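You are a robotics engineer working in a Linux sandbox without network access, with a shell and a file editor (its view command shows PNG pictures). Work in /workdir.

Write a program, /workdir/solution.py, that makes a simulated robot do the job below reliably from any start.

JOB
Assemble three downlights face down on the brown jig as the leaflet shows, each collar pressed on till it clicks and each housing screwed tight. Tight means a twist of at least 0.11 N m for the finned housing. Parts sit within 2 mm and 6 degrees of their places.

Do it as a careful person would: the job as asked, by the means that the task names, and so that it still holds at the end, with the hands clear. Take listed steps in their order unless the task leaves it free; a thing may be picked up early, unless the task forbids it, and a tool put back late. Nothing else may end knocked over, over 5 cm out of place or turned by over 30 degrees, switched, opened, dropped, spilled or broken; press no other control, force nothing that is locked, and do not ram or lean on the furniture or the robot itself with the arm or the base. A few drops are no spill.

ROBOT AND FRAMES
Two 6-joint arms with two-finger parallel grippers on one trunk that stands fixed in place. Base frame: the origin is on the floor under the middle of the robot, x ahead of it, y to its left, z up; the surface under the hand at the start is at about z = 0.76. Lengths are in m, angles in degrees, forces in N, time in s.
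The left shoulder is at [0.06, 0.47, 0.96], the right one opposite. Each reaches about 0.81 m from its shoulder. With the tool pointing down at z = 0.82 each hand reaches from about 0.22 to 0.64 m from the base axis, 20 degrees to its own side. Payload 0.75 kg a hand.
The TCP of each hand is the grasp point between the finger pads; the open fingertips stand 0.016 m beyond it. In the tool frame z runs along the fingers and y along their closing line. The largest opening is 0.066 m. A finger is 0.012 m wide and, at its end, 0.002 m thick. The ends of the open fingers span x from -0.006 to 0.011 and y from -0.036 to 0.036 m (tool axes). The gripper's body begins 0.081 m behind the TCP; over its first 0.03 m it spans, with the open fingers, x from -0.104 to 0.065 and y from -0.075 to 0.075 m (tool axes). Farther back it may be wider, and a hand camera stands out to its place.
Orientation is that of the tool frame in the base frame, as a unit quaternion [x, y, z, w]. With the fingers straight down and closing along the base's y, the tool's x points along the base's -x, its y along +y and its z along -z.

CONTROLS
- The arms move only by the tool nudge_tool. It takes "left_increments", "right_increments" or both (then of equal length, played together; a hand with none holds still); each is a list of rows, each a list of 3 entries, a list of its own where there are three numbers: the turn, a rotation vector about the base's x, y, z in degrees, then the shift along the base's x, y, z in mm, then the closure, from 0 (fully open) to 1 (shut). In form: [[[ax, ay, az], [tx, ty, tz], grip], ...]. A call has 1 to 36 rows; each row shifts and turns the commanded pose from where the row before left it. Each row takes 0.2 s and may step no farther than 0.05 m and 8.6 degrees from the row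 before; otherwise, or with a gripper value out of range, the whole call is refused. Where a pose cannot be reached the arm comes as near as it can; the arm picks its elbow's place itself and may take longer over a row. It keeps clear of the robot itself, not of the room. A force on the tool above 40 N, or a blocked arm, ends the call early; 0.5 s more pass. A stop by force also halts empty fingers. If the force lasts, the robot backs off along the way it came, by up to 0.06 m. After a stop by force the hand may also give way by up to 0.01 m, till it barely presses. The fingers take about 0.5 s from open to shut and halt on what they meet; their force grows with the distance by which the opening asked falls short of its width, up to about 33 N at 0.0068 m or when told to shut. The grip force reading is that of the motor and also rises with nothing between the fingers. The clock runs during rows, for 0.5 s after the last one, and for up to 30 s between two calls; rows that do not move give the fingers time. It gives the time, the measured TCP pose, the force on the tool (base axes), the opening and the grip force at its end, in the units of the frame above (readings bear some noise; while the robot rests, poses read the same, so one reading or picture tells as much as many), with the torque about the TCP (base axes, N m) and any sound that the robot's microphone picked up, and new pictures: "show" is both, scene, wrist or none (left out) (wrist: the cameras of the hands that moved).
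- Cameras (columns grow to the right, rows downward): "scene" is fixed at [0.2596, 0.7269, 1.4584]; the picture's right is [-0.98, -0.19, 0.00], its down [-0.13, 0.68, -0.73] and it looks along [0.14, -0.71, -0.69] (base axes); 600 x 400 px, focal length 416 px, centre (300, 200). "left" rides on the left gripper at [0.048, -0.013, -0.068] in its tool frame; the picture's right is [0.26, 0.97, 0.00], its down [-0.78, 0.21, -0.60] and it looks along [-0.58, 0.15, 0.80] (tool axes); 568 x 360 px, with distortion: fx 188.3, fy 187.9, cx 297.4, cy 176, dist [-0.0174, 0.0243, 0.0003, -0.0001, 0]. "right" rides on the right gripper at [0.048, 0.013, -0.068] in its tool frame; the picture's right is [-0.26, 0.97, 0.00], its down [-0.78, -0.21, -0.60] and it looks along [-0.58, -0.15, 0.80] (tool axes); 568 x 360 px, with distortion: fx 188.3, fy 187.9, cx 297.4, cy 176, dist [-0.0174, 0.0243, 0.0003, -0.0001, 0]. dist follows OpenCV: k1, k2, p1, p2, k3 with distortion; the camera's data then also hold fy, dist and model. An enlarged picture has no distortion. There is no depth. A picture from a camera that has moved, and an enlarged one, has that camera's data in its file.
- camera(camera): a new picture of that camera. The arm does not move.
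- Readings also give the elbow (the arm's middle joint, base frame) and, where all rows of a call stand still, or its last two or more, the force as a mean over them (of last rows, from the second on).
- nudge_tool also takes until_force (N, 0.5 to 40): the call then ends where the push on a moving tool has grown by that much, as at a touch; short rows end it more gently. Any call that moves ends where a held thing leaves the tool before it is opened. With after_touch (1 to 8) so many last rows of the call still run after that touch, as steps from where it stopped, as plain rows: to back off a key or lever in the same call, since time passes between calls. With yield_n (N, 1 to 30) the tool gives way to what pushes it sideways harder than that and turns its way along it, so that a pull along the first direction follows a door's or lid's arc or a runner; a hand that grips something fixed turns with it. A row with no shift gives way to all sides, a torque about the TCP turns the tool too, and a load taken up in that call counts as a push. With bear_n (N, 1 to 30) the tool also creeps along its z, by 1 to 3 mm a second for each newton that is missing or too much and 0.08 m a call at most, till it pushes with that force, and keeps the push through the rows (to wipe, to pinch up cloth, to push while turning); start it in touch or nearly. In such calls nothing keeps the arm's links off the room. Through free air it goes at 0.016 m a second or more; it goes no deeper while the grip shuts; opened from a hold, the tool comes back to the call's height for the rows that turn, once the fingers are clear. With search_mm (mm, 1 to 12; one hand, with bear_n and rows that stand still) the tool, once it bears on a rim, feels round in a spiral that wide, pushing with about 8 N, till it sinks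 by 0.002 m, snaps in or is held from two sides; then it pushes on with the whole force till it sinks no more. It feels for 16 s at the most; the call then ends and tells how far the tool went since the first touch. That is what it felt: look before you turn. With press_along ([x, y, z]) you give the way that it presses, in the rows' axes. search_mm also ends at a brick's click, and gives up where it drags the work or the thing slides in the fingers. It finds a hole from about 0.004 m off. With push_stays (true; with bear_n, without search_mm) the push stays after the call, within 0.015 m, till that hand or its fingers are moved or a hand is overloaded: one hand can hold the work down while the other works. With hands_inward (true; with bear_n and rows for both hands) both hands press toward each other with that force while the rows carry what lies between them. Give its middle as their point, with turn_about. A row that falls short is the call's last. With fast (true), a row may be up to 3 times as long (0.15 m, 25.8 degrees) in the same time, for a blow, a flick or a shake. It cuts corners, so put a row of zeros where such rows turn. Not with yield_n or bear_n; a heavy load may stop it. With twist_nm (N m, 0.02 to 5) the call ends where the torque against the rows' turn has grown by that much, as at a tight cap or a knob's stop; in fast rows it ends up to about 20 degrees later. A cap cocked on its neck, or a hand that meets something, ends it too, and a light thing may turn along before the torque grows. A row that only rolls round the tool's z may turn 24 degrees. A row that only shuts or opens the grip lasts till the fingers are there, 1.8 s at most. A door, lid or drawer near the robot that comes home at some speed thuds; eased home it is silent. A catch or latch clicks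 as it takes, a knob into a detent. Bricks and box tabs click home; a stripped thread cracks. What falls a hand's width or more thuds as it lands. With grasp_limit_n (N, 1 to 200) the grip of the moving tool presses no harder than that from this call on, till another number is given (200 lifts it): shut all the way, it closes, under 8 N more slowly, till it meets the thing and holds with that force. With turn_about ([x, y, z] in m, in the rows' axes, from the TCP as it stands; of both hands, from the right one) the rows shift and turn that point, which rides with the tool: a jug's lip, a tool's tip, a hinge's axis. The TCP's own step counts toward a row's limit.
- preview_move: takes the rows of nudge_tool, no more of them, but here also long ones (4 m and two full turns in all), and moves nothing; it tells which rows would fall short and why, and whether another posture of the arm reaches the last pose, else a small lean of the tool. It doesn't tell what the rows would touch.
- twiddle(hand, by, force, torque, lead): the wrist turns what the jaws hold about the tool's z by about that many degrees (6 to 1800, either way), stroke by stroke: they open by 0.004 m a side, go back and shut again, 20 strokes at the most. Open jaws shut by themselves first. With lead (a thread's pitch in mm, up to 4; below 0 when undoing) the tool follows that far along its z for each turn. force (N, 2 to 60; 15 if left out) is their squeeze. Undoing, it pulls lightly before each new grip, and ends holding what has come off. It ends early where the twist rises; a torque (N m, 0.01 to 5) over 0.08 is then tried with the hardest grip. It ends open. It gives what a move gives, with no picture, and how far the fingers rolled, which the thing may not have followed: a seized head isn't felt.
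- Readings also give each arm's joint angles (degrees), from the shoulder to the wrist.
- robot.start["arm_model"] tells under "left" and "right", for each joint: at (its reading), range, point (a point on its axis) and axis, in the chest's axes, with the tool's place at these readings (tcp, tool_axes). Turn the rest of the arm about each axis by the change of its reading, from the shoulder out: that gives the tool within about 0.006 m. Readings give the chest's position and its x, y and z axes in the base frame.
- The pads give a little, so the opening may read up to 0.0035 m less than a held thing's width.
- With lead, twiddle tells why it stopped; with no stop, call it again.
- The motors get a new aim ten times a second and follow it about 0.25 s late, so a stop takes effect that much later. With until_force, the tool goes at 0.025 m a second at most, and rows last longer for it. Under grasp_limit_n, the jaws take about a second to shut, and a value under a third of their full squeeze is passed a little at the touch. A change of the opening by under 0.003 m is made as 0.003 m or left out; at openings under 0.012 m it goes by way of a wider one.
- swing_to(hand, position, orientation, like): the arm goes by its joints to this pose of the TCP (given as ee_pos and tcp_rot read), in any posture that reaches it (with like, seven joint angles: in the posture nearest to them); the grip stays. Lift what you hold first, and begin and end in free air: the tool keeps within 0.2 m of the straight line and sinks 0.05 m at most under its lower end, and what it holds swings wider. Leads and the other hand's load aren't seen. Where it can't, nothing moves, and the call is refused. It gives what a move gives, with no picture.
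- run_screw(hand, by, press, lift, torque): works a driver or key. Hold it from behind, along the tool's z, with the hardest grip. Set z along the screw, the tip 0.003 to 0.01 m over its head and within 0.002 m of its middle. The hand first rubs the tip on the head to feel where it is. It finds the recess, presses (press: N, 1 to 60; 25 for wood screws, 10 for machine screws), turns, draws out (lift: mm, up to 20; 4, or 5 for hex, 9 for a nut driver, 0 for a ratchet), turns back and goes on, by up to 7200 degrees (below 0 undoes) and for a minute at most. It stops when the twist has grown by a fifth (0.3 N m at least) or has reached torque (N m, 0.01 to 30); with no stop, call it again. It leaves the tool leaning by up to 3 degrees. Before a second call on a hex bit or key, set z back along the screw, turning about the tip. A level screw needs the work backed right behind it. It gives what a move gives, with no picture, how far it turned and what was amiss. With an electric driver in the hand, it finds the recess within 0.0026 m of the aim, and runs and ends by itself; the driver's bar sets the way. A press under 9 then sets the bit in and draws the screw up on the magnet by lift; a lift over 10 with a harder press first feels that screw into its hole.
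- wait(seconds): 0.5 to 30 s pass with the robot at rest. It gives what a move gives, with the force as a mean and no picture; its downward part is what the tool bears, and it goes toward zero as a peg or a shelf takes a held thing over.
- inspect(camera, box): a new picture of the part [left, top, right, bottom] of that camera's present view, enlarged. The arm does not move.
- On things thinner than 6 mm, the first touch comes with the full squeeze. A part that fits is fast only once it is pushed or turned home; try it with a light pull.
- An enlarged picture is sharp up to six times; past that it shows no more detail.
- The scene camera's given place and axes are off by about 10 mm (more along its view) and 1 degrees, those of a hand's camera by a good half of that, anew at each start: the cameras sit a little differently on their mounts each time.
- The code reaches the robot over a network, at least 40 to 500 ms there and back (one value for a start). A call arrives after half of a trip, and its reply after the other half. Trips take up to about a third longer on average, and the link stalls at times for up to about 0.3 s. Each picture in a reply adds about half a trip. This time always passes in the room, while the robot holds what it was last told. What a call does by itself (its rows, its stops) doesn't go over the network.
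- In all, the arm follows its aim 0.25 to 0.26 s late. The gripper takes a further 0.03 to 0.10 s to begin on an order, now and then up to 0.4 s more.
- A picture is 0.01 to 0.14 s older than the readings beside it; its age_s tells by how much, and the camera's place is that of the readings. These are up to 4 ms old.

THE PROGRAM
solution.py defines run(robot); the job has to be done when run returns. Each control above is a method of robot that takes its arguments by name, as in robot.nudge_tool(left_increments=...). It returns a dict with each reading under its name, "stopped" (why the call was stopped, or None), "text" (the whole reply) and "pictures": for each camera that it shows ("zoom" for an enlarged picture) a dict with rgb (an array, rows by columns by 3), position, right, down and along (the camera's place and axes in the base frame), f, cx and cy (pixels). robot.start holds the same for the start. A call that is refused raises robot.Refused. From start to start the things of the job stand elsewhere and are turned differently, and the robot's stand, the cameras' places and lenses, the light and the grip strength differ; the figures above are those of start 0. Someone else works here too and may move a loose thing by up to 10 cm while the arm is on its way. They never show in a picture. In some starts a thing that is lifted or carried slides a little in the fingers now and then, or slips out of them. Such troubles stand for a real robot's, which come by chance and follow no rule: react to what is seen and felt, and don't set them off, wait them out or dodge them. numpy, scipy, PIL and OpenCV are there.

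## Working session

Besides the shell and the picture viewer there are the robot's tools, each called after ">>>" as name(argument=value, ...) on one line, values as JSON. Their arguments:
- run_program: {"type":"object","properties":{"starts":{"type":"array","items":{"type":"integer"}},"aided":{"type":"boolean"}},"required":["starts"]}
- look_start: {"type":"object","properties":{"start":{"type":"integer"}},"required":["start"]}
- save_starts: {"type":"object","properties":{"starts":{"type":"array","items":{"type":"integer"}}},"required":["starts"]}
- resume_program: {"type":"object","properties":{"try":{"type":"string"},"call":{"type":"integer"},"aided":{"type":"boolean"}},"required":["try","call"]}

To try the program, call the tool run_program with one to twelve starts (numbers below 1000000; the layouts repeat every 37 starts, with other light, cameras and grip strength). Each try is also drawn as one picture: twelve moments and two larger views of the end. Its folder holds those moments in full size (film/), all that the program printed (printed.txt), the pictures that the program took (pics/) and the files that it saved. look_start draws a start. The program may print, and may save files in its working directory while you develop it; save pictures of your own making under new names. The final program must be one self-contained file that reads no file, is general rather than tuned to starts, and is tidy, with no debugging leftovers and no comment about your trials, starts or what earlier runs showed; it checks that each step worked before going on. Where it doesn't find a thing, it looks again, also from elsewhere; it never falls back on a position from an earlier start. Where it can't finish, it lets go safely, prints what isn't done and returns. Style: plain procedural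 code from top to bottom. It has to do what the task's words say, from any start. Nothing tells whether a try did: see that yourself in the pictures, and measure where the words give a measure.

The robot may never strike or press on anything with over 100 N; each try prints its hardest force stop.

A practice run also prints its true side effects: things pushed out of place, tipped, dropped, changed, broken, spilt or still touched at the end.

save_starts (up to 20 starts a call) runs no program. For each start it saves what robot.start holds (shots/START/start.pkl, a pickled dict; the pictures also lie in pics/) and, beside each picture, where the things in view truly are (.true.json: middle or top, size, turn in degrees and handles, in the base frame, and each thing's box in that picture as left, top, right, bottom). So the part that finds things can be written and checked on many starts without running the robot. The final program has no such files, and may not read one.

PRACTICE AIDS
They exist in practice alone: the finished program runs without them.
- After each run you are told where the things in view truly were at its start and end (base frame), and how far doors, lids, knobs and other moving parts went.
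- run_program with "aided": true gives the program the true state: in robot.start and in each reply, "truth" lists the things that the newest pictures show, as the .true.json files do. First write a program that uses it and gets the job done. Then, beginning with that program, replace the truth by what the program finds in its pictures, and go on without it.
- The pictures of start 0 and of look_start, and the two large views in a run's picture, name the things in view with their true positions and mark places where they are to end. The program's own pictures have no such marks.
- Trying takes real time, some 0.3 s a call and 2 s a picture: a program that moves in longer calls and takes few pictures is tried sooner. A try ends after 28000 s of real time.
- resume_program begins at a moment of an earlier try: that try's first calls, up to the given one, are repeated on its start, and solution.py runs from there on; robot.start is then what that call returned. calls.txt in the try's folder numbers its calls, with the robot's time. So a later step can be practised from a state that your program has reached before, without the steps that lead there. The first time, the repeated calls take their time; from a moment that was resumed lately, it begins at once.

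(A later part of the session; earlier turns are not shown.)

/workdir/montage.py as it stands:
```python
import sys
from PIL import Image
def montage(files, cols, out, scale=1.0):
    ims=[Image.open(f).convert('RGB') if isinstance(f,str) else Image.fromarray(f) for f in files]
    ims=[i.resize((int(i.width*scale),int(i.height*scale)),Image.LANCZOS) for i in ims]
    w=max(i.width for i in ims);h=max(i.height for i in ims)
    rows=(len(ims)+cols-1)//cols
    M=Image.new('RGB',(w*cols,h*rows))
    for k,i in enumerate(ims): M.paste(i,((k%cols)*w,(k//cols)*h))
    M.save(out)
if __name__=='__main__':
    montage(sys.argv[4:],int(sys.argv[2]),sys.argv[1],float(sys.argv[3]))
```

View /workdir/v/a.png

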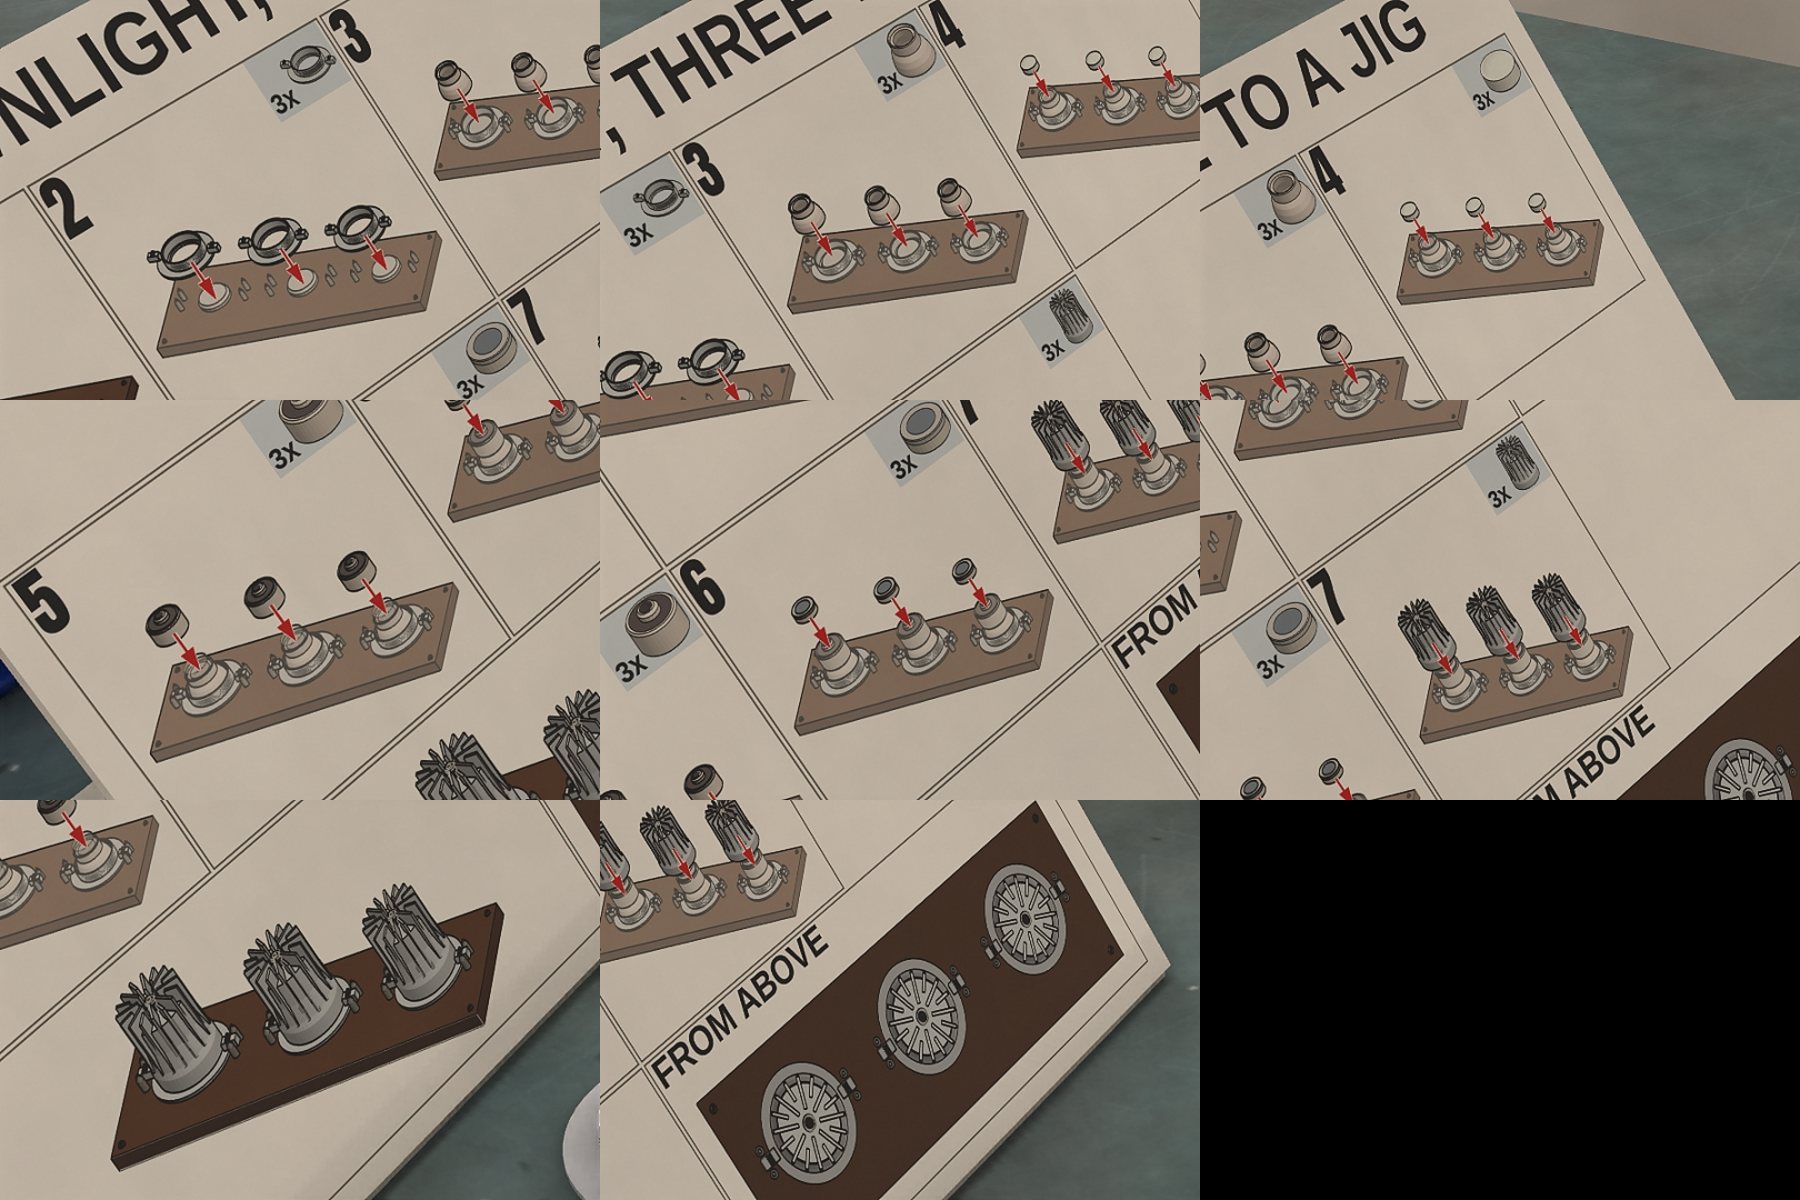

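View /workdir/v/b.png

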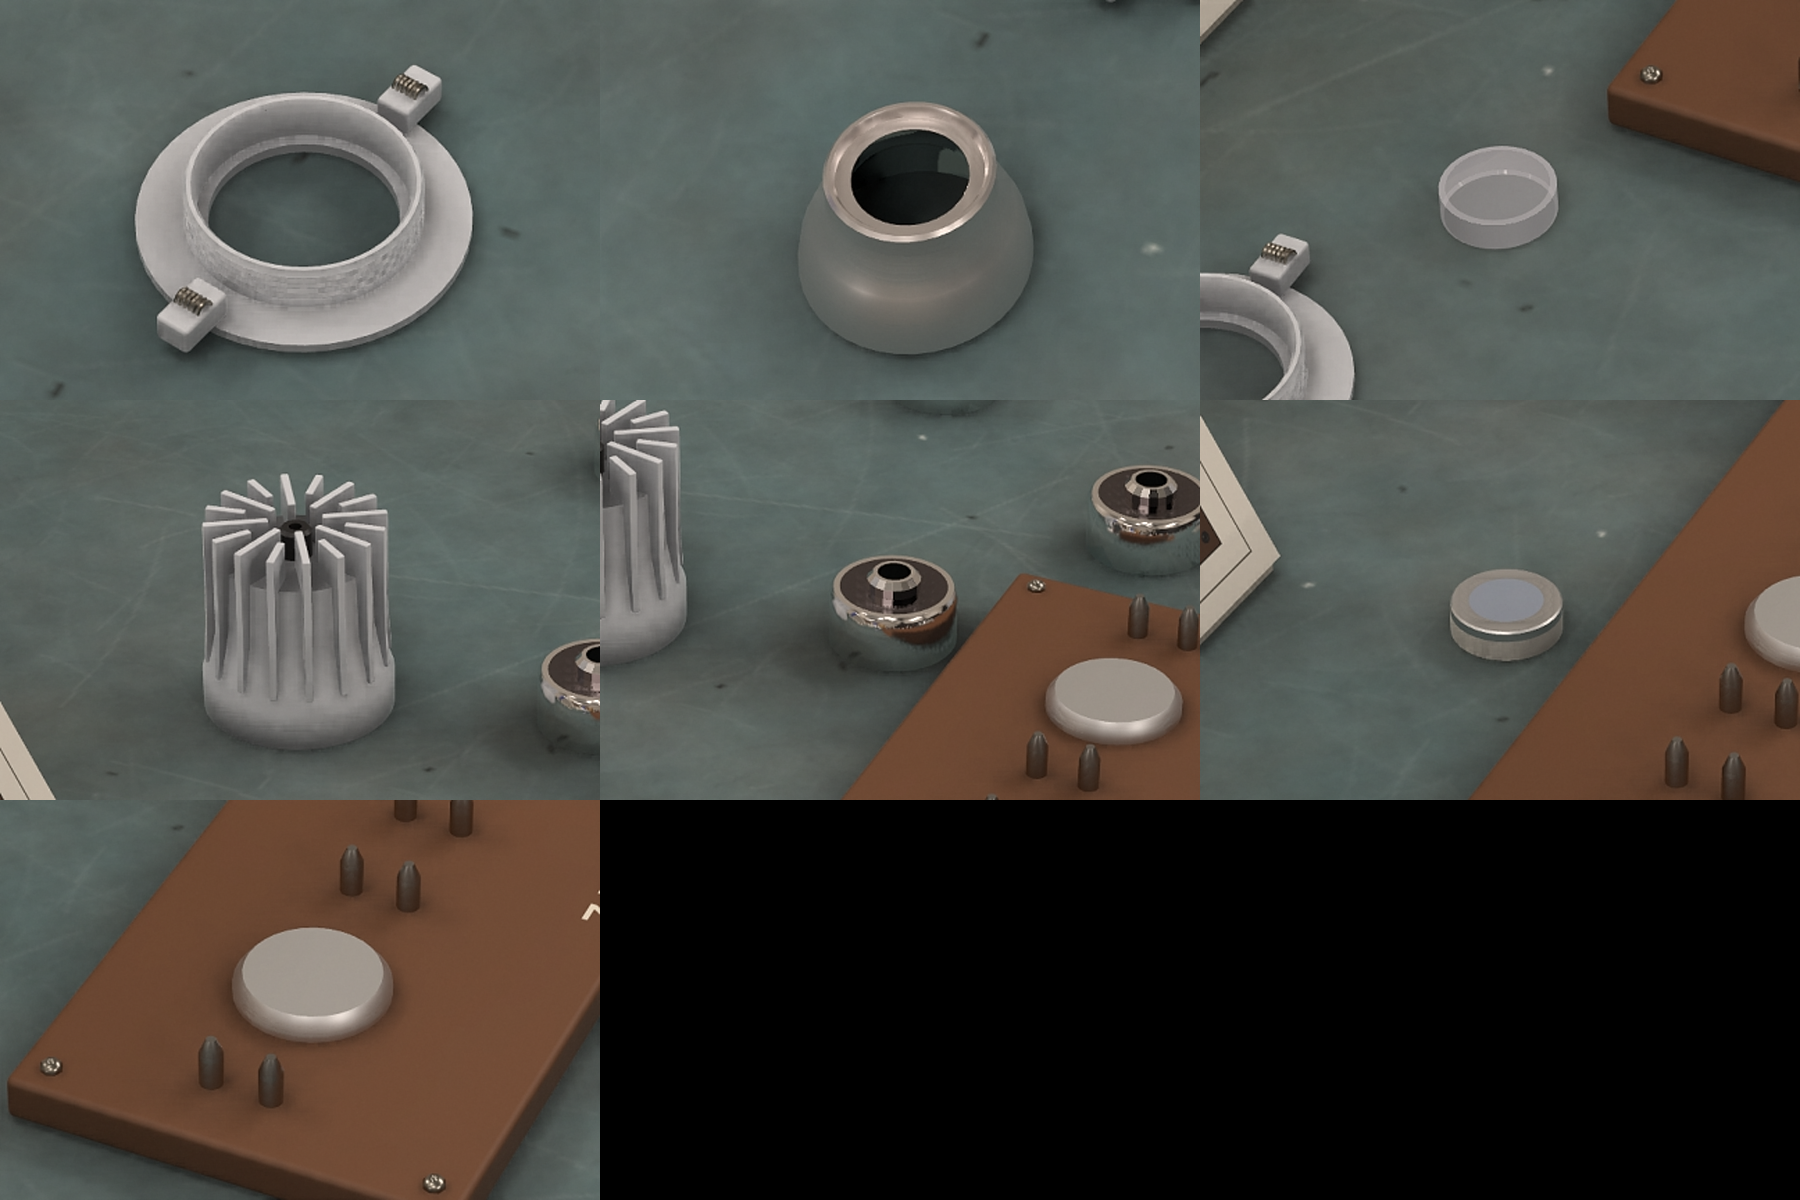

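```bash
cd /workdir; cat > t1.py <<'E'
import pickle,json,glob,numpy as np,cv2
from montage import montage
np.set_printoptions(precision=3,suppress=True,linewidth=200)
ims=[]
for s in range(20):
    d=pickle.load(open(f'shots/{s}/start.pkl','rb'))
    m=d['arm_model']
    p=d['pictures']['scene']
    print(s,m['left']['point'][1],m['right']['point'][1],d['chest position'],d['left_ee_pos'],d['right_ee_pos'],p['position'],p['f'],d['pictures']['left']['f'],d['pictures']['right']['f'],d['left_width'])
    # top-down
    res=0.002
    xs=0.9-np.arange(400)*res; ys=0.75-np.arange(750)*res
    X,Y=np.meshgrid(xs,ys,indexing='ij')
    P=np.stack([X,Y,0*X+0.77],-1)-p['position']
    z=P@p['along'];u=P@p['right']/z*p['f']+p['cx'];v=P@p['down']/z*p['f']+p['cy']
    im=cv2.remap(p['rgb'],u.astype('f4'),v.astype('f4'),cv2.INTER_LINEAR)
    for y in (0.47,-0.47):
        cv2.circle(im,(int((0.75-y)/res),int((0.9-0.06)/res)),int(0.6/res),(255,255,0),1)
    ims.append(im)
montage(ims,4,'v/a.png',0.65)
E
python3 t1.py
```

```text
0 [0.06, 0.47, 0.0] [0.06, -0.47, 0.0] [-0.0001, -0.0, 0.9599] [0.3656, 0.2024, 1.0158] [0.2682, -0.1072, 1.0673] [0.26  0.727 1.458] 416.1 188.3 188.3 0.0659
1 [0.06, 0.47, 0.0] [0.06, -0.47, 0.0] [-0.0001, 0.0, 0.96] [0.3564, 0.2181, 1.0623] [0.3482, -0.0529, 0.9976] [0.218 0.874 1.473] 407.8 188.3 188.3 0.0661
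2 [0.06, 0.47, 0.0] [0.06, -0.47, 0.0] [-0.0002, -0.0, 0.96] [0.3554, 0.2192, 1.0687] [0.3288, -0.1278, 1.0373] [0.179 0.556 1.694] 356.7 188.3 188.3 0.066
3 [0.06, 0.47, 0.0] [0.06, -0.47, 0.0] [-0.0001, -0.0001, 0.96] [0.2805, 0.0693, 1.0669] [0.3118, -0.1664, 1.0912] [0.067 0.715 1.994] 549.5 188.3 188.3 0.066
4 [0.06, 0.47, 0.0] [0.06, -0.47, 0.0] [-0.0, 0.0001, 0.96] [0.3429, 0.0817, 1.0277] [0.3042, -0.1804, 1.0926] [-0.244  0.86   2.267] 549.5 188.3 188.3 0.066
5 [0.06, 0.47, 0.0] [0.06, -0.47, 0.0] [-0.0001, 0.0001, 0.9601] [0.3201, 0.1493, 1.0073] [0.2743, -0.0907, 1.0547] [0.234 1.083 1.632] 549.5 188.3 188.3 0.066
6 [0.06, 0.47, 0.0] [0.06, -0.47, 0.0] [-0.0001, -0.0, 0.9602] [0.3394, 0.0947, 0.9753] [0.3035, -0.181, 1.09] [0.111 0.799 1.876] 549.5 188.3 188.3 0.066
7 [0.06, 0.47, 0.0] [0.06, -0.47, 0.0] [0.0, -0.0001, 0.9603] [0.3355, 0.1102, 1.0296] [0.3727, -0.1874, 1.0123] [-0.18  -0.989  2.218] 549.5 188.3 188.3 0.0661
8 [0.06, 0.47, 0.0] [0.06, -0.47, 0.0] [0.0, 0.0001, 0.9602] [0.2709, 0.1009, 1.0648] [0.2611, -0.1227, 1.0841] [ 0.155 -0.95   1.498] 356.7 188.3 188.3 0.066
9 [0.06, 0.47, 0.0] [0.06, -0.47, 0.0] [-0.0003, 0.0001, 0.9601] [0.3835, 0.1628, 0.9757] [0.3308, -0.1203, 1.0215] [-0.304  0.643  1.906] 549.5 188.3 188.3 0.066
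10 [0.06, 0.47, 0.0] [0.06, -0.47, 0.0] [0.0, 0.0001, 0.9601] [0.4195, 0.2867, 1.0178] [0.2858, -0.038, 1.0427] [-0.198 -0.731  2.314] 549.5 188.3 188.3 0.0661
11 [0.06, 0.47, 0.0] [0.06, -0.47, 0.0] [-0.0001, 0.0, 0.9599] [0.3818, 0.2926, 1.0419] [0.3442, -0.0736, 0.9752] [-0.082 -0.649  2.01 ] 502.8 188.3 188.3 0.066
12 [0.06, 0.47, 0.0] [0.06, -0.47, 0.0] [-0.0001, -0.0001, 0.9602] [0.4253, 0.2827, 1.0239] [0.3411, -0.0871, 0.9758] [-0.123 -0.87   1.757] 549.5 188.3 188.3 0.066
13 [0.06, 0.47, 0.0] [0.06, -0.47, 0.0] [-0.0, -0.0, 0.9601] [0.328, 0.1309, 1.0379] [0.3682, -0.1959, 1.0349] [0.236 0.831 1.456] 460.6 188.3 188.3 0.0659
14 [0.06, 0.47, 0.0] [0.06, -0.47, 0.0] [0.0, 0.0001, 0.9598] [0.3613, 0.2095, 1.0577] [0.2807, -0.0662, 1.044] [-0.236 -0.924  2.203] 549.5 188.3 188.3 0.066
15 [0.06, 0.47, 0.0] [0.06, -0.47, 0.0] [0.0, 0.0001, 0.9599] [0.297, 0.1929, 1.1039] [0.3366, -0.103, 1.0438] [0.166 0.777 1.39 ] 484.2 188.3 188.3 0.066
16 [0.06, 0.47, 0.0] [0.06, -0.47, 0.0] [0.0, -0.0, 0.9599] [0.3011, 0.1858, 1.0802] [0.342, -0.0854, 1.0273] [0.176 0.537 1.705] 399.0 188.3 188.3 0.0659
17 [0.06, 0.47, 0.0] [0.06, -0.47, 0.0] [0.0001, -0.0001, 0.96] [0.3125, 0.1642, 1.0444] [0.331, -0.1217, 1.049] [0.036 0.543 1.698] 424.1 188.3 188.3 0.066
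18 [0.06, 0.47, 0.0] [0.06, -0.47, 0.0] [0.0001, 0.0, 0.9599] [0.3145, 0.1603, 1.0355] [0.2652, -0.1134, 1.074] [0.271 0.769 1.431] 425.0 188.3 188.3 0.0659
19 [0.06, 0.47, 0.0] [0.06, -0.47, 0.0] [-0.0, 0.0001, 0.96] [0.3716, 0.3306, 1.088] [0.3468, -0.0609, 1.0013] [0.028 0.931 1.891] 549.5 188.3 188.3 0.066
```

View /workdir/v/a.png

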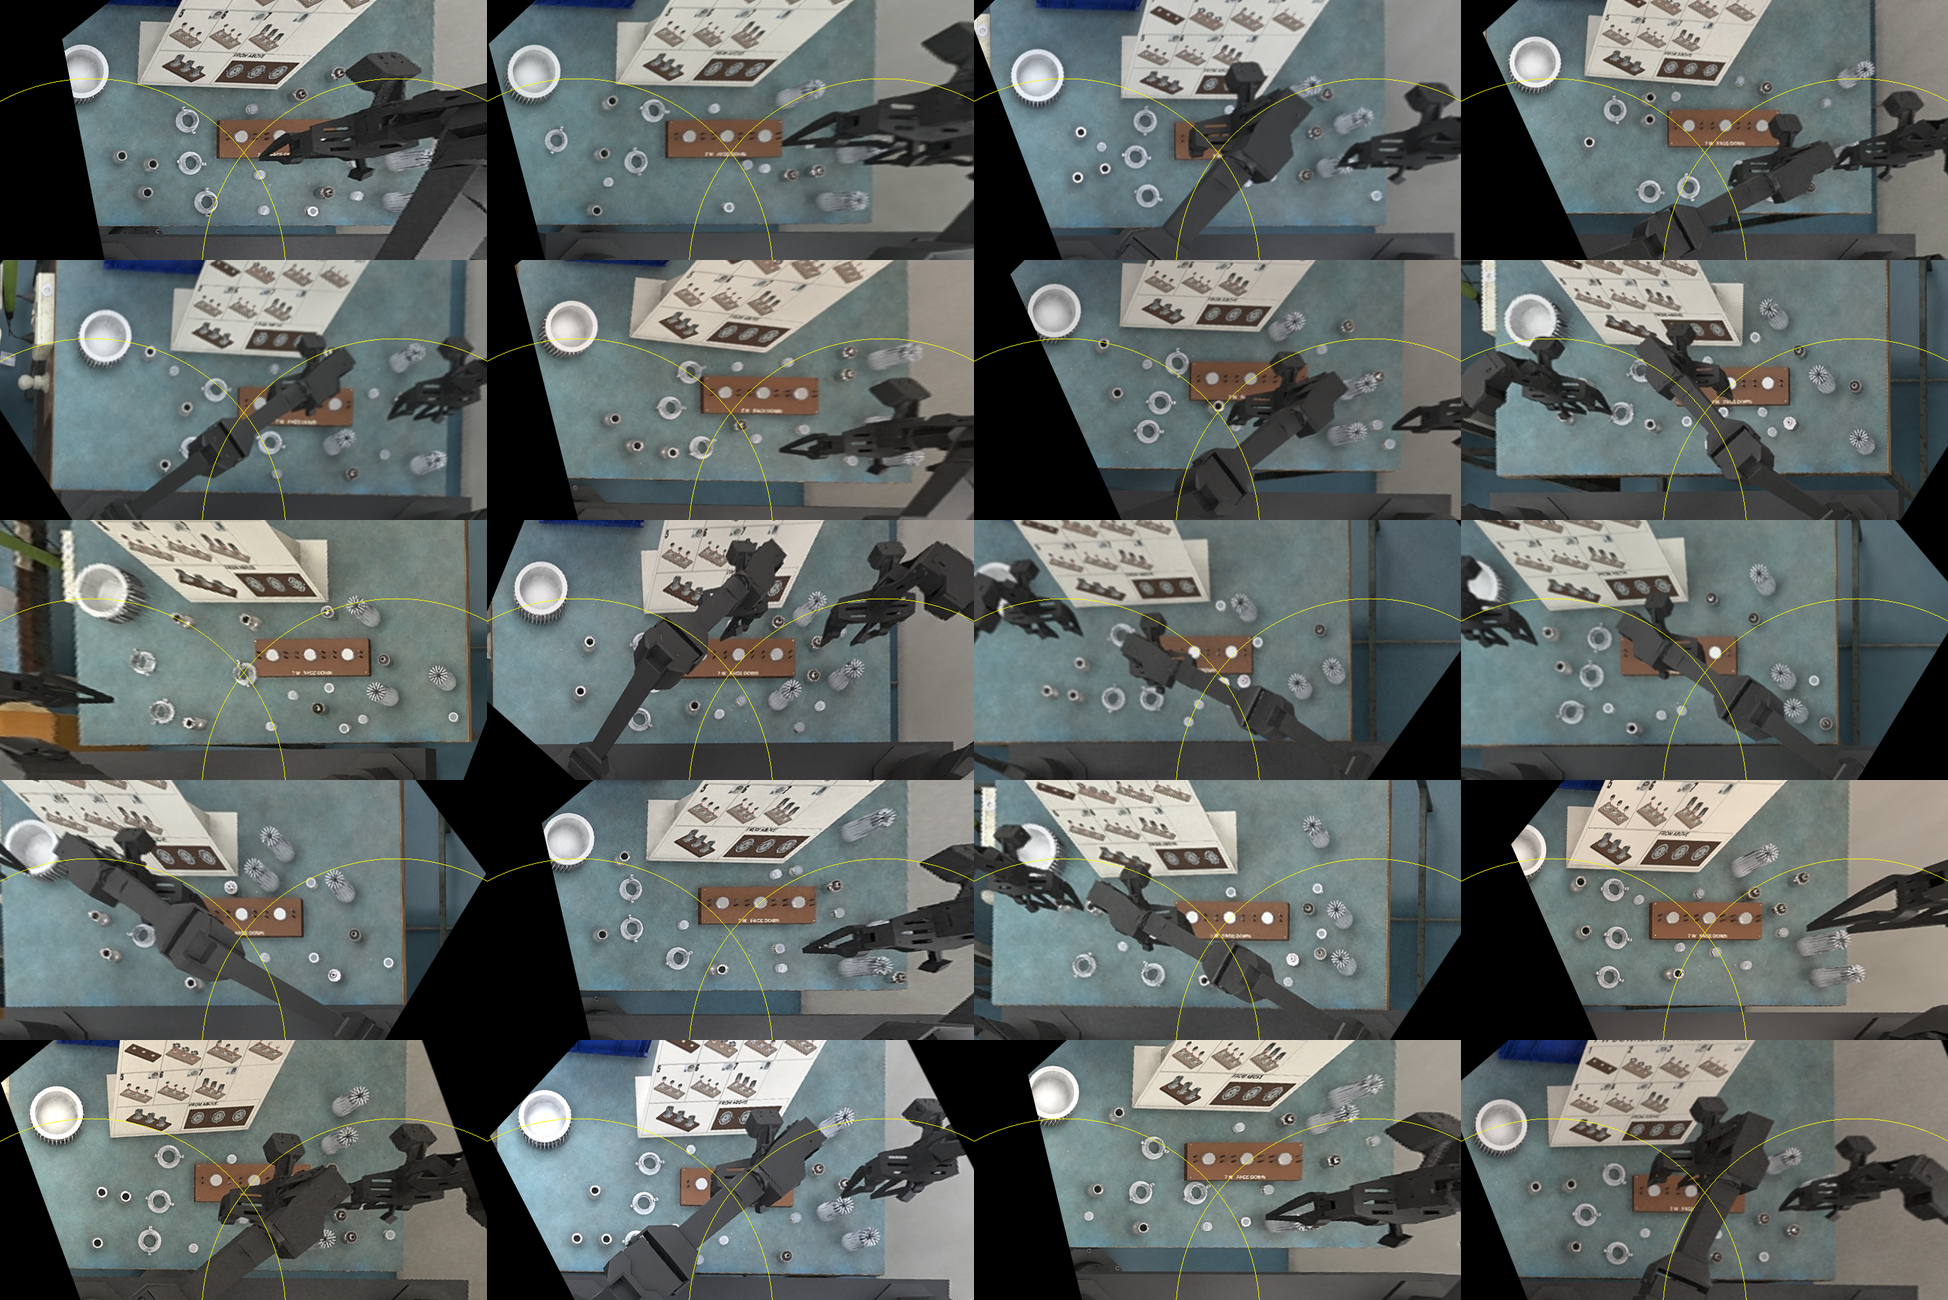

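```bash
cd /workdir; cat > solution.py <<'E'
import numpy as np, pickle, os, time
from scipy.spatial.transform import Rotation as Rot
np.set_printoptions(precision=4,suppress=True,linewidth=200)
def tool(az,pitch):
    return Rot.from_euler('z',az,degrees=True)*Rot.from_euler('y',180-pitch,degrees=True)
def run(robot):
    print(os.getcwd(), os.listdir('.'), os.cpu_count())
    print([k for k in robot.start], robot.start.get('truth'))
    r=robot.start
    cmd={h:(np.array(r[h+'_ee_pos']),Rot.from_quat(r[h+'_tcp_rot'])) for h in ('left','right')}
    def go(h,p,R,g=0,show='none',**k):
        p0,R0=cmd[h]; d=np.array(p)-p0; w=(R*R0.inv()).as_rotvec(degrees=True)
        n=int(max(1,np.ceil(np.linalg.norm(d)/0.03),np.ceil(np.linalg.norm(w)/6)))
        rows=[[list(w/n),list(d/n*1000),g]]*n
        r=robot.nudge_tool(**{h+'_increments':rows},show=show,**k)
        cmd[h]=(np.array(p,float),R)
        print(h,r['clock'],'cmd',np.array(p),'err',(np.array(r[h+'_ee_pos'])-p)*1000,(Rot.from_quat(r[h+'_tcp_rot'])*R.inv()).as_rotvec(degrees=True),r[h+'_contact_force'],r[h+'_joint angles'],r['stopped'])
        return r
    r=go('left',[0.3,0.4,1.0],tool(0,0),show='both'); print(r['text'])
    r=go('right',[0.42,-0.12,0.92],tool(40,0),show='both')
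    r=robot.wait(seconds=1); print(r['text'])
    for dx in (0.001,0.002,0.003,0.004,0.005,0.006,0.008,0.006,0.005,0.004,0.003,0.002,0.001,0,-0.002):
        go('right',[0.42+dx,-0.12,0.92],tool(40,0))
    for dx in (0.001,0.002,0.003,0.004,0.005,0.006,0.008,0.006,0.005,0.004,0.003,0.002,0.001,0,-0.002):
        go('right',[0.42,-0.12,0.92+dx],tool(40,0))
    r=go('right',[0.47,-0.06,0.84],tool(45,20),show='both')
    r=robot.inspect(camera='right',box=[200,80,400,280]); print(r['text'],{k:v for k,v in r['pictures']['zoom'].items() if k!='rgb'},r['pictures']['zoom']['rgb'].shape)
    r=robot.inspect(camera='right',box=[0,0,568,360]); print(r['text'],{k:v for k,v in r['pictures']['zoom'].items() if k!='rgb'},r['pictures']['zoom']['rgb'].shape)
    r=robot.inspect(camera='right',box=[155,86,439,266]); print(r['text'],{k:v for k,v in r['pictures']['zoom'].items() if k!='rgb'},r['pictures']['zoom']['rgb'].shape)
    r=go('right',[0.47,-0.06,0.84],tool(45,40),show='both',g=0.5)
    r=go('right',[0.47,-0.06,0.84],tool(45,40),show='both',g=1)
    print(r['text'])
    print(robot.preview_move(right_increments=[[[0,0,0],[200,100,0],0]])['text'])
    t=time.time();a=np.random.rand(1000,1000);b=a@a;print(time.time()-t)
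E
```

```text
(no output)
```

>>> run_program(starts=[15], aided=true)

```text
start 15: the program ran to its end; ended at 33 s after 40 calls; force stops 0; side effects: none; picture: runs/004_start15/film.png
truly, at the start (base frame, m): trim ring middle [0.289, 0.279, 0.766], turned 74.0 degrees; small bowl middle [0.296, 0.081, 0.773], turned 134.0 degrees; led module middle [0.552, -0.006, 0.765], turned 39.0 degrees; trim ring middle [0.412, 0.255, 0.766], turned -102.0 degrees; small bowl middle [0.425, 0.366, 0.773], turned -161.0 degrees; spot lens middle [0.382, 0.054, 0.765], turned -64.0 degrees; led module middle [0.367, -0.06, 0.765], turned 172.0 degrees; trim ring middle [0.563, 0.266, 0.766], turned -89.0 degrees; small bowl middle [0.573, 0.383, 0.773], turned -26.0 degrees; spot lens middle [0.327, -0.159, 0.765], turned -34.0 degrees; led module middle [0.43, -0.274, 0.765], turned -158.0 degrees; small collar middle [0.549, -0.166, 0.771], turned -20.0 degrees; finned housing middle [0.289, -0.4, 0.791], turned 50.0 degrees; small collar middle [0.595, -0.317, 0.771], turned 66.0 degrees; finned housing middle [0.388, -0.356, 0.791], turned -172.0 degrees; small collar middle [0.499, -0.25, 0.771], turned -84.0 degrees
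truly, at the end (base frame, m): trim ring middle [0.289, 0.279, 0.766], turned 74.0 degrees; small bowl middle [0.296, 0.081, 0.773], turned 134.0 degrees; led module middle [0.552, -0.006, 0.765], turned 39.0 degrees; trim ring middle [0.412, 0.255, 0.766], turned -102.0 degrees; small bowl middle [0.425, 0.366, 0.773], turned -161.0 degrees; spot lens middle [0.382, 0.054, 0.765], turned -64.0 degrees; led module middle [0.367, -0.06, 0.765], turned 172.0 degrees; trim ring middle [0.563, 0.266, 0.766], turned -89.0 degrees; small bowl middle [0.573, 0.383, 0.773], turned -26.0 degrees; small collar middle [0.549, -0.166, 0.771], turned -20.0 degrees; finned housing middle [0.636, -0.139, 0.791], turned -79.0 degrees; downlight leaflet middle [0.72, 0.204, 0.893], turned -91.0 degrees
8.7 cmd [ 0.42  -0.12   0.918] err [-0.9 -1.  -2.4] [ 0.2248  1.0571 -0.0142] [5.1, 5.4, 1.7] [43.9, 32.3, 0.0, 70.5, 0.8, 78.0, 3.6] None
right 30.0 cmd [ 0.47 -0.06  0.84] err [-1.1 -1.4  3.5] [0.2463 1.0342 0.1222] [-0.3, 0.0, 2.0] [44.6, 39.6, 0.0, 74.3, 1.4, 46.7, -1.2] None
1.78 times; it has an f, cx and cy of its own {'position': array([ 0.4137, -0.1005,  0.8927]), 'right': array([-0.5127,  0.8523,  0.1032]), 'down': array([0.5273, 0.2178, 0.8213]), 'along': array([ 0.6775,  0.4756, -0.5611]), 'f': 334.9, 'cx': 279.2, 'cy': 171.5, 'age_s': 0.032} (357, 568, 3)
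1.00 times; it has an f, cx and cy of its own {'position': array([ 0.4138, -0.1004,  0.8927]), 'right': array([-0.5123,  0.8525,  0.1033]), 'down': array([0.5266, 0.2169, 0.822 ]), 'along': array([ 0.6783,  0.4756, -0.5602]), 'f': 187.4, 'cx': 293.5, 'cy': 174.9, 'age_s': 0.036} (357, 568, 3)
1.98 times; it has an f, cx and cy of its own {'position': array([ 0.4138, -0.1005,  0.8926]), 'right': array([-0.5119,  0.8528,  0.1032]), 'down': array([0.5266, 0.2167, 0.822 ]), 'along': array([ 0.6786,  0.4752, -0.5601]), 'f': 372.1, 'cx': 284.6, 'cy': 178.7, 'age_s': 0.039} (357, 568, 3)
right 31.7 cmd [ 0.47 -0.06  0.84] err [ -4.   -3.4 -13.4] [-0.9829  1.8525  0.6527] [6.6, 6.3, -4.8] [44.7, 34.5, 0.0, 94.6, 4.4, 13.0, -4.7] None
right 32.7 cmd [ 0.47 -0.06  0.84] err [ -4.5  -3.7 -13.7] [-0.7285  1.7247  0.4599] [7.4, 7.2, -4.6] [44.7, 34.4, 0.0, 95.0, 4.8, 12.3, -5.0] None
clock: 32.7
left_ee_pos: [0.2993, 0.4002, 1.0005]
left_tcp_rot: [-0.002, 1.0, -0.004, -0.002]
left_contact_force: [1.6, -0.9, -0.8]
left_mean force: [1.73, -0.69, -0.35]
left_ft_torque: [0.02, 0.02, 0.03]
left_width: 0.066
left_gripper_force: 0.1
left_joint angles: [15.9, -19.4, 0.0, 121.4, 0.5, 78.2, 16.0]
left_elbow: [0.0182, 0.4821, 1.2629]
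right_ee_pos: [0.4655, -0.0637, 0.8263]
right_tcp_rot: [-0.363, 0.872, 0.132, 0.3]
right_contact_force: [7.4, 7.2, -4.6]
right_mean force: [6.59, 6.97, -4.12]
right_ft_torque: [-0.17, 0.14, 0.09]
right_width: 0.0
right_gripper_force: 26.0
right_joint angles: [44.7, 34.4, 0.0, 95.0, 4.8, 12.3, -5.0]
right_elbow: [0.215, -0.3159, 1.1741]
right joints allow a turn about the tool's z of: [180.0, -170.0]
chest position: [0.0, 0.0001, 0.9599]
chest axes: [[1.0, 0.0, 0.0], [0.0, 1.0, 0.0], [0.0, 0.0, 1.0]]
right hand would fall short: row 1 (row 1: joint 2 at its end (1 is at the shoulder); short by 0.065 m and 0.0 degrees; no clear posture reaches the last pose from here)
0.04601860046386719
```

```bash
cd /workdir; d=$(ls -d runs/* | tail -1); cut -c1-260 $d/printed.txt | head -80; ls $d $d/pics;  python3 montage.py v/a.png 3 1 $(ls $d/pics/*.png | grep -v 000_)
```

```text
/workdir/runs/004_start15 ['.link', 'solution.py', 'printed.txt', 'pics'] 2
['stopped', 'text', 'clock', 'left_ee_pos', 'left_tcp_rot', 'left_contact_force', 'left_ft_torque', 'left_width', 'left_gripper_force', 'left_joint angles', 'left_elbow', 'right_ee_pos', 'right_tcp_rot', 'right_contact_force', 'right_ft_torque', 'right_width',
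left 2.3 cmd [0.3 0.4 1. ] err [ 0.9 -0.7  1.4] [-0.      0.2292  0.1146] [5.9, -1.6, 2.2] [16.2, -19.0, 0.0, 120.9, 0.1, 78.3, 16.3] None
clock: 2.3
left_ee_pos: [0.3009, 0.3993, 1.0014]
left_tcp_rot: [-0.001, 1.0, 0.0, -0.002]
left_contact_force: [5.9, -1.6, 2.2]
left_ft_torque: [0.1, 0.15, -0.03]
left_width: 0.066
left_gripper_force: 0.0
left_joint angles: [16.2, -19.0, 0.0, 120.9, 0.1, 78.3, 16.3]
left_elbow: [0.0199, 0.4819, 1.2629]
right_ee_pos: [0.3366, -0.1029, 1.0439]
right_tcp_rot: [-0.003, 1.0, -0.006, -0.005]
right_contact_force: [-1.0, -0.1, -1.2]
right_ft_torque: [0.09, -0.08, 0.0]
right_width: 0.066
right_gripper_force: 0.0
right_joint angles: [53.0, 21.2, 0.0, 64.0, 0.1, 95.7, 52.7]
right_elbow: [0.1591, -0.3391, 1.218]
left joints allow a turn about the tool's z of: [190.0, -160.0]
chest position: [0.0, 0.0001, 0.9599]
chest axes: [[1.0, 0.0, 0.0], [0.0, 1.0, 0.0], [0.0, 0.0, 1.0]]
right 4.3 cmd [ 0.42 -0.12  0.92] err [-2.4 -1.6  5.3] [ 0.4207  0.5189 -0.0142] [-0.6, -1.0, 1.8] [44.0, 31.1, 0.0, 70.7, 0.7, 78.4, 3.8] None
clock: 5.9
left_ee_pos: [0.3005, 0.4, 1.0008]
left_tcp_rot: [-0.001, 1.0, -0.003, -0.004]
left_contact_force: [4.6, -1.6, 1.2]
left_mean force: [4.84, -1.73, 1.43]
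left_ft_torque: [0.09, 0.1, -0.01]
left_width: 0.066
left_gripper_force: 0.0
left_joint angles: [16.0, -19.1, 0.0, 121.1, 0.4, 78.3, 16.0]
left_elbow: [0.0199, 0.4819, 1.2629]
right_ee_pos: [0.4177, -0.1215, 0.9249]
right_tcp_rot: [-0.342, 0.94, 0.006, -0.003]
right_contact_force: [-0.9, -0.6, 0.9]
right_mean force: [-1.06, -0.86, 2.17]
right_ft_torque: [-0.19, 0.12, 0.03]
right_width: 0.066
right_gripper_force: 0.1
right_joint angles: [44.0, 31.1, 0.0, 70.7, 0.8, 78.3, 3.8]
right_elbow: [0.2079, -0.3272, 1.1861]
chest position: [0.0, 0.0001, 0.9599]
chest axes: [[1.0, 0.0, 0.0], [0.0, 1.0, 0.0], [0.0, 0.0, 1.0]]
right 6.7 cmd [ 0.421 -0.12   0.92 ] err [-3.3 -1.5  3.3] [ 0.3815  0.6265 -0.0142] [-3.7, -4.5, 1.2] [44.0, 31.3, 0.0, 70.7, 0.8, 78.3, 3.8] None
right 7.4 cmd [ 0.422 -0.12   0.92 ] err [-4.5 -1.5  1.7] [ 0.1955  0.8026 -0.0142] [-6.1, -4.2, 0.0] [43.9, 31.5, 0.0, 70.7, 0.8, 78.3, 3.7] None
right 8.2 cmd [ 0.423 -0.12   0.92 ] err [-5.  -1.5  1.4] [0.3425 0.7346 0.1327] [-6.6, -6.3, -0.6] [43.9, 31.6, 0.0, 70.6, 0.8, 78.3, 3.6] None
right 8.9 cmd [ 0.424 -0.12   0.92 ] err [-4.1 -0.8  1.2] [0.4503 0.7738 0.1327] [-6.7, -7.0, -0.6] [43.8, 31.9, 0.0, 70.1, 0.8, 78.3, 3.5] None
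right 9.7 cmd [ 0.425 -0.12   0.92 ] err [-3.6 -1.3  0.7] [0.4503 0.7738 0.1327] [-7.5, -7.0, -1.7] [43.7, 32.0, 0.0, 70.0, 0.8, 78.3, 3.4] None
right 10.4 cmd [ 0.426 -0.12   0.92 ] err [-4.2 -1.1  1.1] [0.4503 0.7738 0.1327] [-7.2, -6.3, -1.5] [43.6, 32.1, 0.0, 69.7, 0.8, 78.5, 3.3] None
right 11.2 cmd [ 0.428 -0.12   0.92 ] err [-4.1 -1.2  0.8] [0.4503 0.7738 0.1327] [-6.8, -6.0, -1.0] [43.5, 32.5, 0.0, 69.2, 0.8, 78.6, 3.2] None
right 12.0 cmd [ 0.426 -0.12   0.92 ] err [-2.  -1.1  0.8] [0.4503 0.7738 0.1327] [-0.3, -1.4, 1.4] [43.5, 32.5, 0.0, 69.1, 0.8, 78.7, 3.2] None
right 12.7 cmd [ 0.425 -0.12   0.92 ] err [-1.  -1.2  0.7] [0.4503 0.7738 0.1327] [-0.1, -0.5, 1.4] [43.5, 32.5, 0.0, 69.2, 0.8, 78.7, 3.2] None
right 13.5 cmd [ 0.424 -0.12   0.92 ] err [-0.1 -1.2  0.6] [ 0.45    0.7733 -0.0142] [2.4, 2.0, 0.9] [43.5, 32.5, 0.0, 69.2, 0.8, 78.7, 3.2] None
right 14.2 cmd [ 0.423 -0.12   0.92 ] err [ 0.2 -2.1 -0.9] [ 0.264   0.9494 -0.0142] [4.8, 4.6, 2.0] [43.5, 32.5, 0.0, 69.4, 0.8, 78.7, 3.3] None
right 15.0 cmd [ 0.422 -0.12   0.92 ] err [-0.5 -2.  -3.2] [-0.0297  1.0864 -0.0142] [6.0, 5.6, 0.9] [43.6, 32.5, 0.0, 69.8, 0.8, 78.4, 3.4] None
right 15.8 cmd [ 0.421 -0.12   0.92 ] err [ 0.1 -1.7 -3.3] [-0.0297  1.0864 -0.0142] [5.7, 5.0, 0.8] [43.6, 32.5, 0.0, 69.9, 0.8, 78.4, 3.4] None
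right 16.5 cmd [ 0.42 -0.12  0.92] err [-0.3 -2.3 -4.7] [-0.2157  1.2625 -0.0142] [6.5, 5.7, 2.1] [43.7, 32.5, 0.0, 70.2, 0.8, 78.4, 3.5] None
right 17.3 cmd [ 0.418 -0.12   0.92 ] err [ 0.  -2.4 -7.5] [-0.294   1.4777 -0.0142] [8.3, 7.2, -0.2] [43.8, 32.5, 0.0, 70.7, 0.8, 78.0, 3.6] None
right 18.0 cmd [ 0.42  -0.12   0.921] err [-2.  -2.4 -8.4] [-0.294   1.4777 -0.0142] [2.0, 1.9, -2.2] [43.8, 32.5, 0.0, 70.8, 0.8, 78.0, 3.6] None
right 18.8 cmd [ 0.42  -0.12   0.922] err [-2.4 -2.7 -9.2] [-0.4409  1.5462 -0.0142] [-0.8, -0.6, -3.3] [43.8, 32.5, 0.0, 70.8, 0.8, 78.2, 3.6] None
right 19.6 cmd [ 0.42  -0.12   0.923] err [-2.8 -3.1 -9.8] [-0.4409  1.5462 -0.0142] [1.2, -0.5, -3.7] [43.8, 32.5, 0.0, 70.7, 0.8, 78.3, 3.6] None
right 20.3 cmd [ 0.42  -0.12   0.924] err [ -2.9  -3.2 -10.3] [-0.48    1.6538 -0.0142] [-1.1, -1.7, -3.5] [43.8, 32.4, 0.0, 70.7, 0.8, 78.4, 3.6] None
right 21.1 cmd [ 0.42  -0.12   0.925] err [-2.  -2.6 -9.5] [-0.3332  1.5854 -0.0142] [0.7, -0.4, -3.5] [43.8, 32.4, 0.0, 70.3, 0.8, 78.7, 3.6] None
right 21.8 cmd [ 0.42  -0.12   0.926] err [ -2.5  -2.8 -10. ] [-0.48    1.6538 -0.0142] [-1.0, -0.8, -3.6] [43.8, 32.4, 0.0, 70.2, 0.8, 78.9, 3.6] None
right 22.6 cmd [ 0.42  -0.12   0.928] err [ -2.8  -3.1 -11.5] [-0.5192  1.7614 -0.0142] [-0.7, -1.1, -3.5] [43.8, 32.4, 0.0, 70.2, 0.8, 79.1, 3.6] None
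right 23.3 cmd [ 0.42  -0.12   0.926] err [-2.6 -3.  -9.1] [-0.48    1.6538 -0.0142] [-0.9, -0.8, -3.3] [43.8, 32.4, 0.0, 70.1, 0.8, 79.1, 3.6] None
right 24.1 cmd [ 0.42  -0.12   0.925] err [-2.4 -2.7 -7.9] [-0.4409  1.5462 -0.0142] [3.9, 2.9, -0.2] [43.8, 32.4, 0.0, 70.1, 0.8, 79.1, 3.6] None
right 24.9 cmd [ 0.42  -0.12   0.924] err [-2.3 -2.5 -6.8] [-0.4409  1.5462 -0.0142] [2.9, 2.6, -0.6] [43.8, 32.3, 0.0, 70.1, 0.8, 79.0, 3.6] None
right 25.6 cmd [ 0.42  -0.12   0.923] err [-1.8 -1.7 -5.8] [-0.2549  1.3701 -0.0142] [8.3, 6.6, 0.3] [43.8, 32.3, 0.0, 70.1, 0.8, 78.7, 3.6] None
right 26.4 cmd [ 0.42  -0.12   0.922] err [-1.8 -1.7 -4.8] [-0.2157  1.2625 -0.0142] [3.9, 4.2, 0.6] [43.8, 32.3, 0.0, 70.2, 0.8, 78.6, 3.6] None
right 27.1 cmd [ 0.42  -0.12   0.921] err [-1.7 -1.5 -4.1] [-0.2157  1.2625 -0.0142] [6.1, 6.5, 0.8] [43.8, 32.3, 0.0, 70.2, 0.8, 78.5, 3.6] None
right 27.9 cmd [ 0.42 -0.12  0.92] err [-1.2 -1.3 -3.5] [ 0.0388  1.2332 -0.0142] [6.1, 5.1, 1.4] [43.9, 32.3, 0.0, 70.3, 0.8, 78.3, 3.6] None
right 28.7 cmd [ 0.42  -0.12   0.918] err [-0.9 -1.  -2.4] [ 0.2248  1.0571 -0.0142] [5.1, 5.4, 1.7] [43.9, 32.3, 0.0, 70.5, 0.8, 78.0, 3.6] None
right 30.0 cmd [ 0.47 -0.06  0.84] err [-1.1 -1.4  3.5] [0.2463 1.0342 0.1222] [-0.3, 0.0, 2.0] [44.6, 39.6, 0.0, 74.3, 1.4, 46.7, -1.2] None
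1.78 times; it has an f, cx and cy of its own {'position': array([ 0.4137, -0.1005,  0.8927]), 'right': array([-0.5127,  0.8523,  0.1032]), 'down': array([0.5273, 0.2178, 0.8213]), 'along': array([ 0.6775,  0.4756, -0.5611]), 'f': 334.9, 'cx': 279.2, 'cy': 171
1.00 times; it has an f, cx and cy of its own {'position': array([ 0.4138, -0.1004,  0.8927]), 'right': array([-0.5123,  0.8525,  0.1033]), 'down': array([0.5266, 0.2169, 0.822 ]), 'along': array([ 0.6783,  0.4756, -0.5602]), 'f': 187.4, 'cx': 293.5, 'cy': 174
1.98 times; it has an f, cx and cy of its own {'position': array([ 0.4138, -0.1005,  0.8926]), 'right': array([-0.5119,  0.8528,  0.1032]), 'down': array([0.5266, 0.2167, 0.822 ]), 'along': array([ 0.6786,  0.4752, -0.5601]), 'f': 372.1, 'cx': 284.6, 'cy': 178
right 31.7 cmd [ 0.47 -0.06  0.84] err [ -4.   -3.4 -13.4] [-0.9829  1.8525  0.6527] [6.6, 6.3, -4.8] [44.7, 34.5, 0.0, 94.6, 4.4, 13.0, -4.7] None
runs/004_start15:
calls.txt
film
film.png
pics
printed.txt
solution.py

runs/004_start15/pics:
000_left.json
000_left.png
000_right.json
000_right.png
000_scene.json
000_scene.png
001_left.json
001_left.png
001_scene.json
001_scene.png
002_right.json
002_right.png
002_scene.json
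002_scene.png
038_right.json
038_right.png
038_scene.json
038_scene.png
039_zoom.json
039_zoom.png
040_zoom.json
040_zoom.png
041_zoom.json
041_zoom.png
042_right.json
042_right.png
042_scene.json
042_scene.png
043_right.json
043_right.png
043_scene.json
043_scene.png
```

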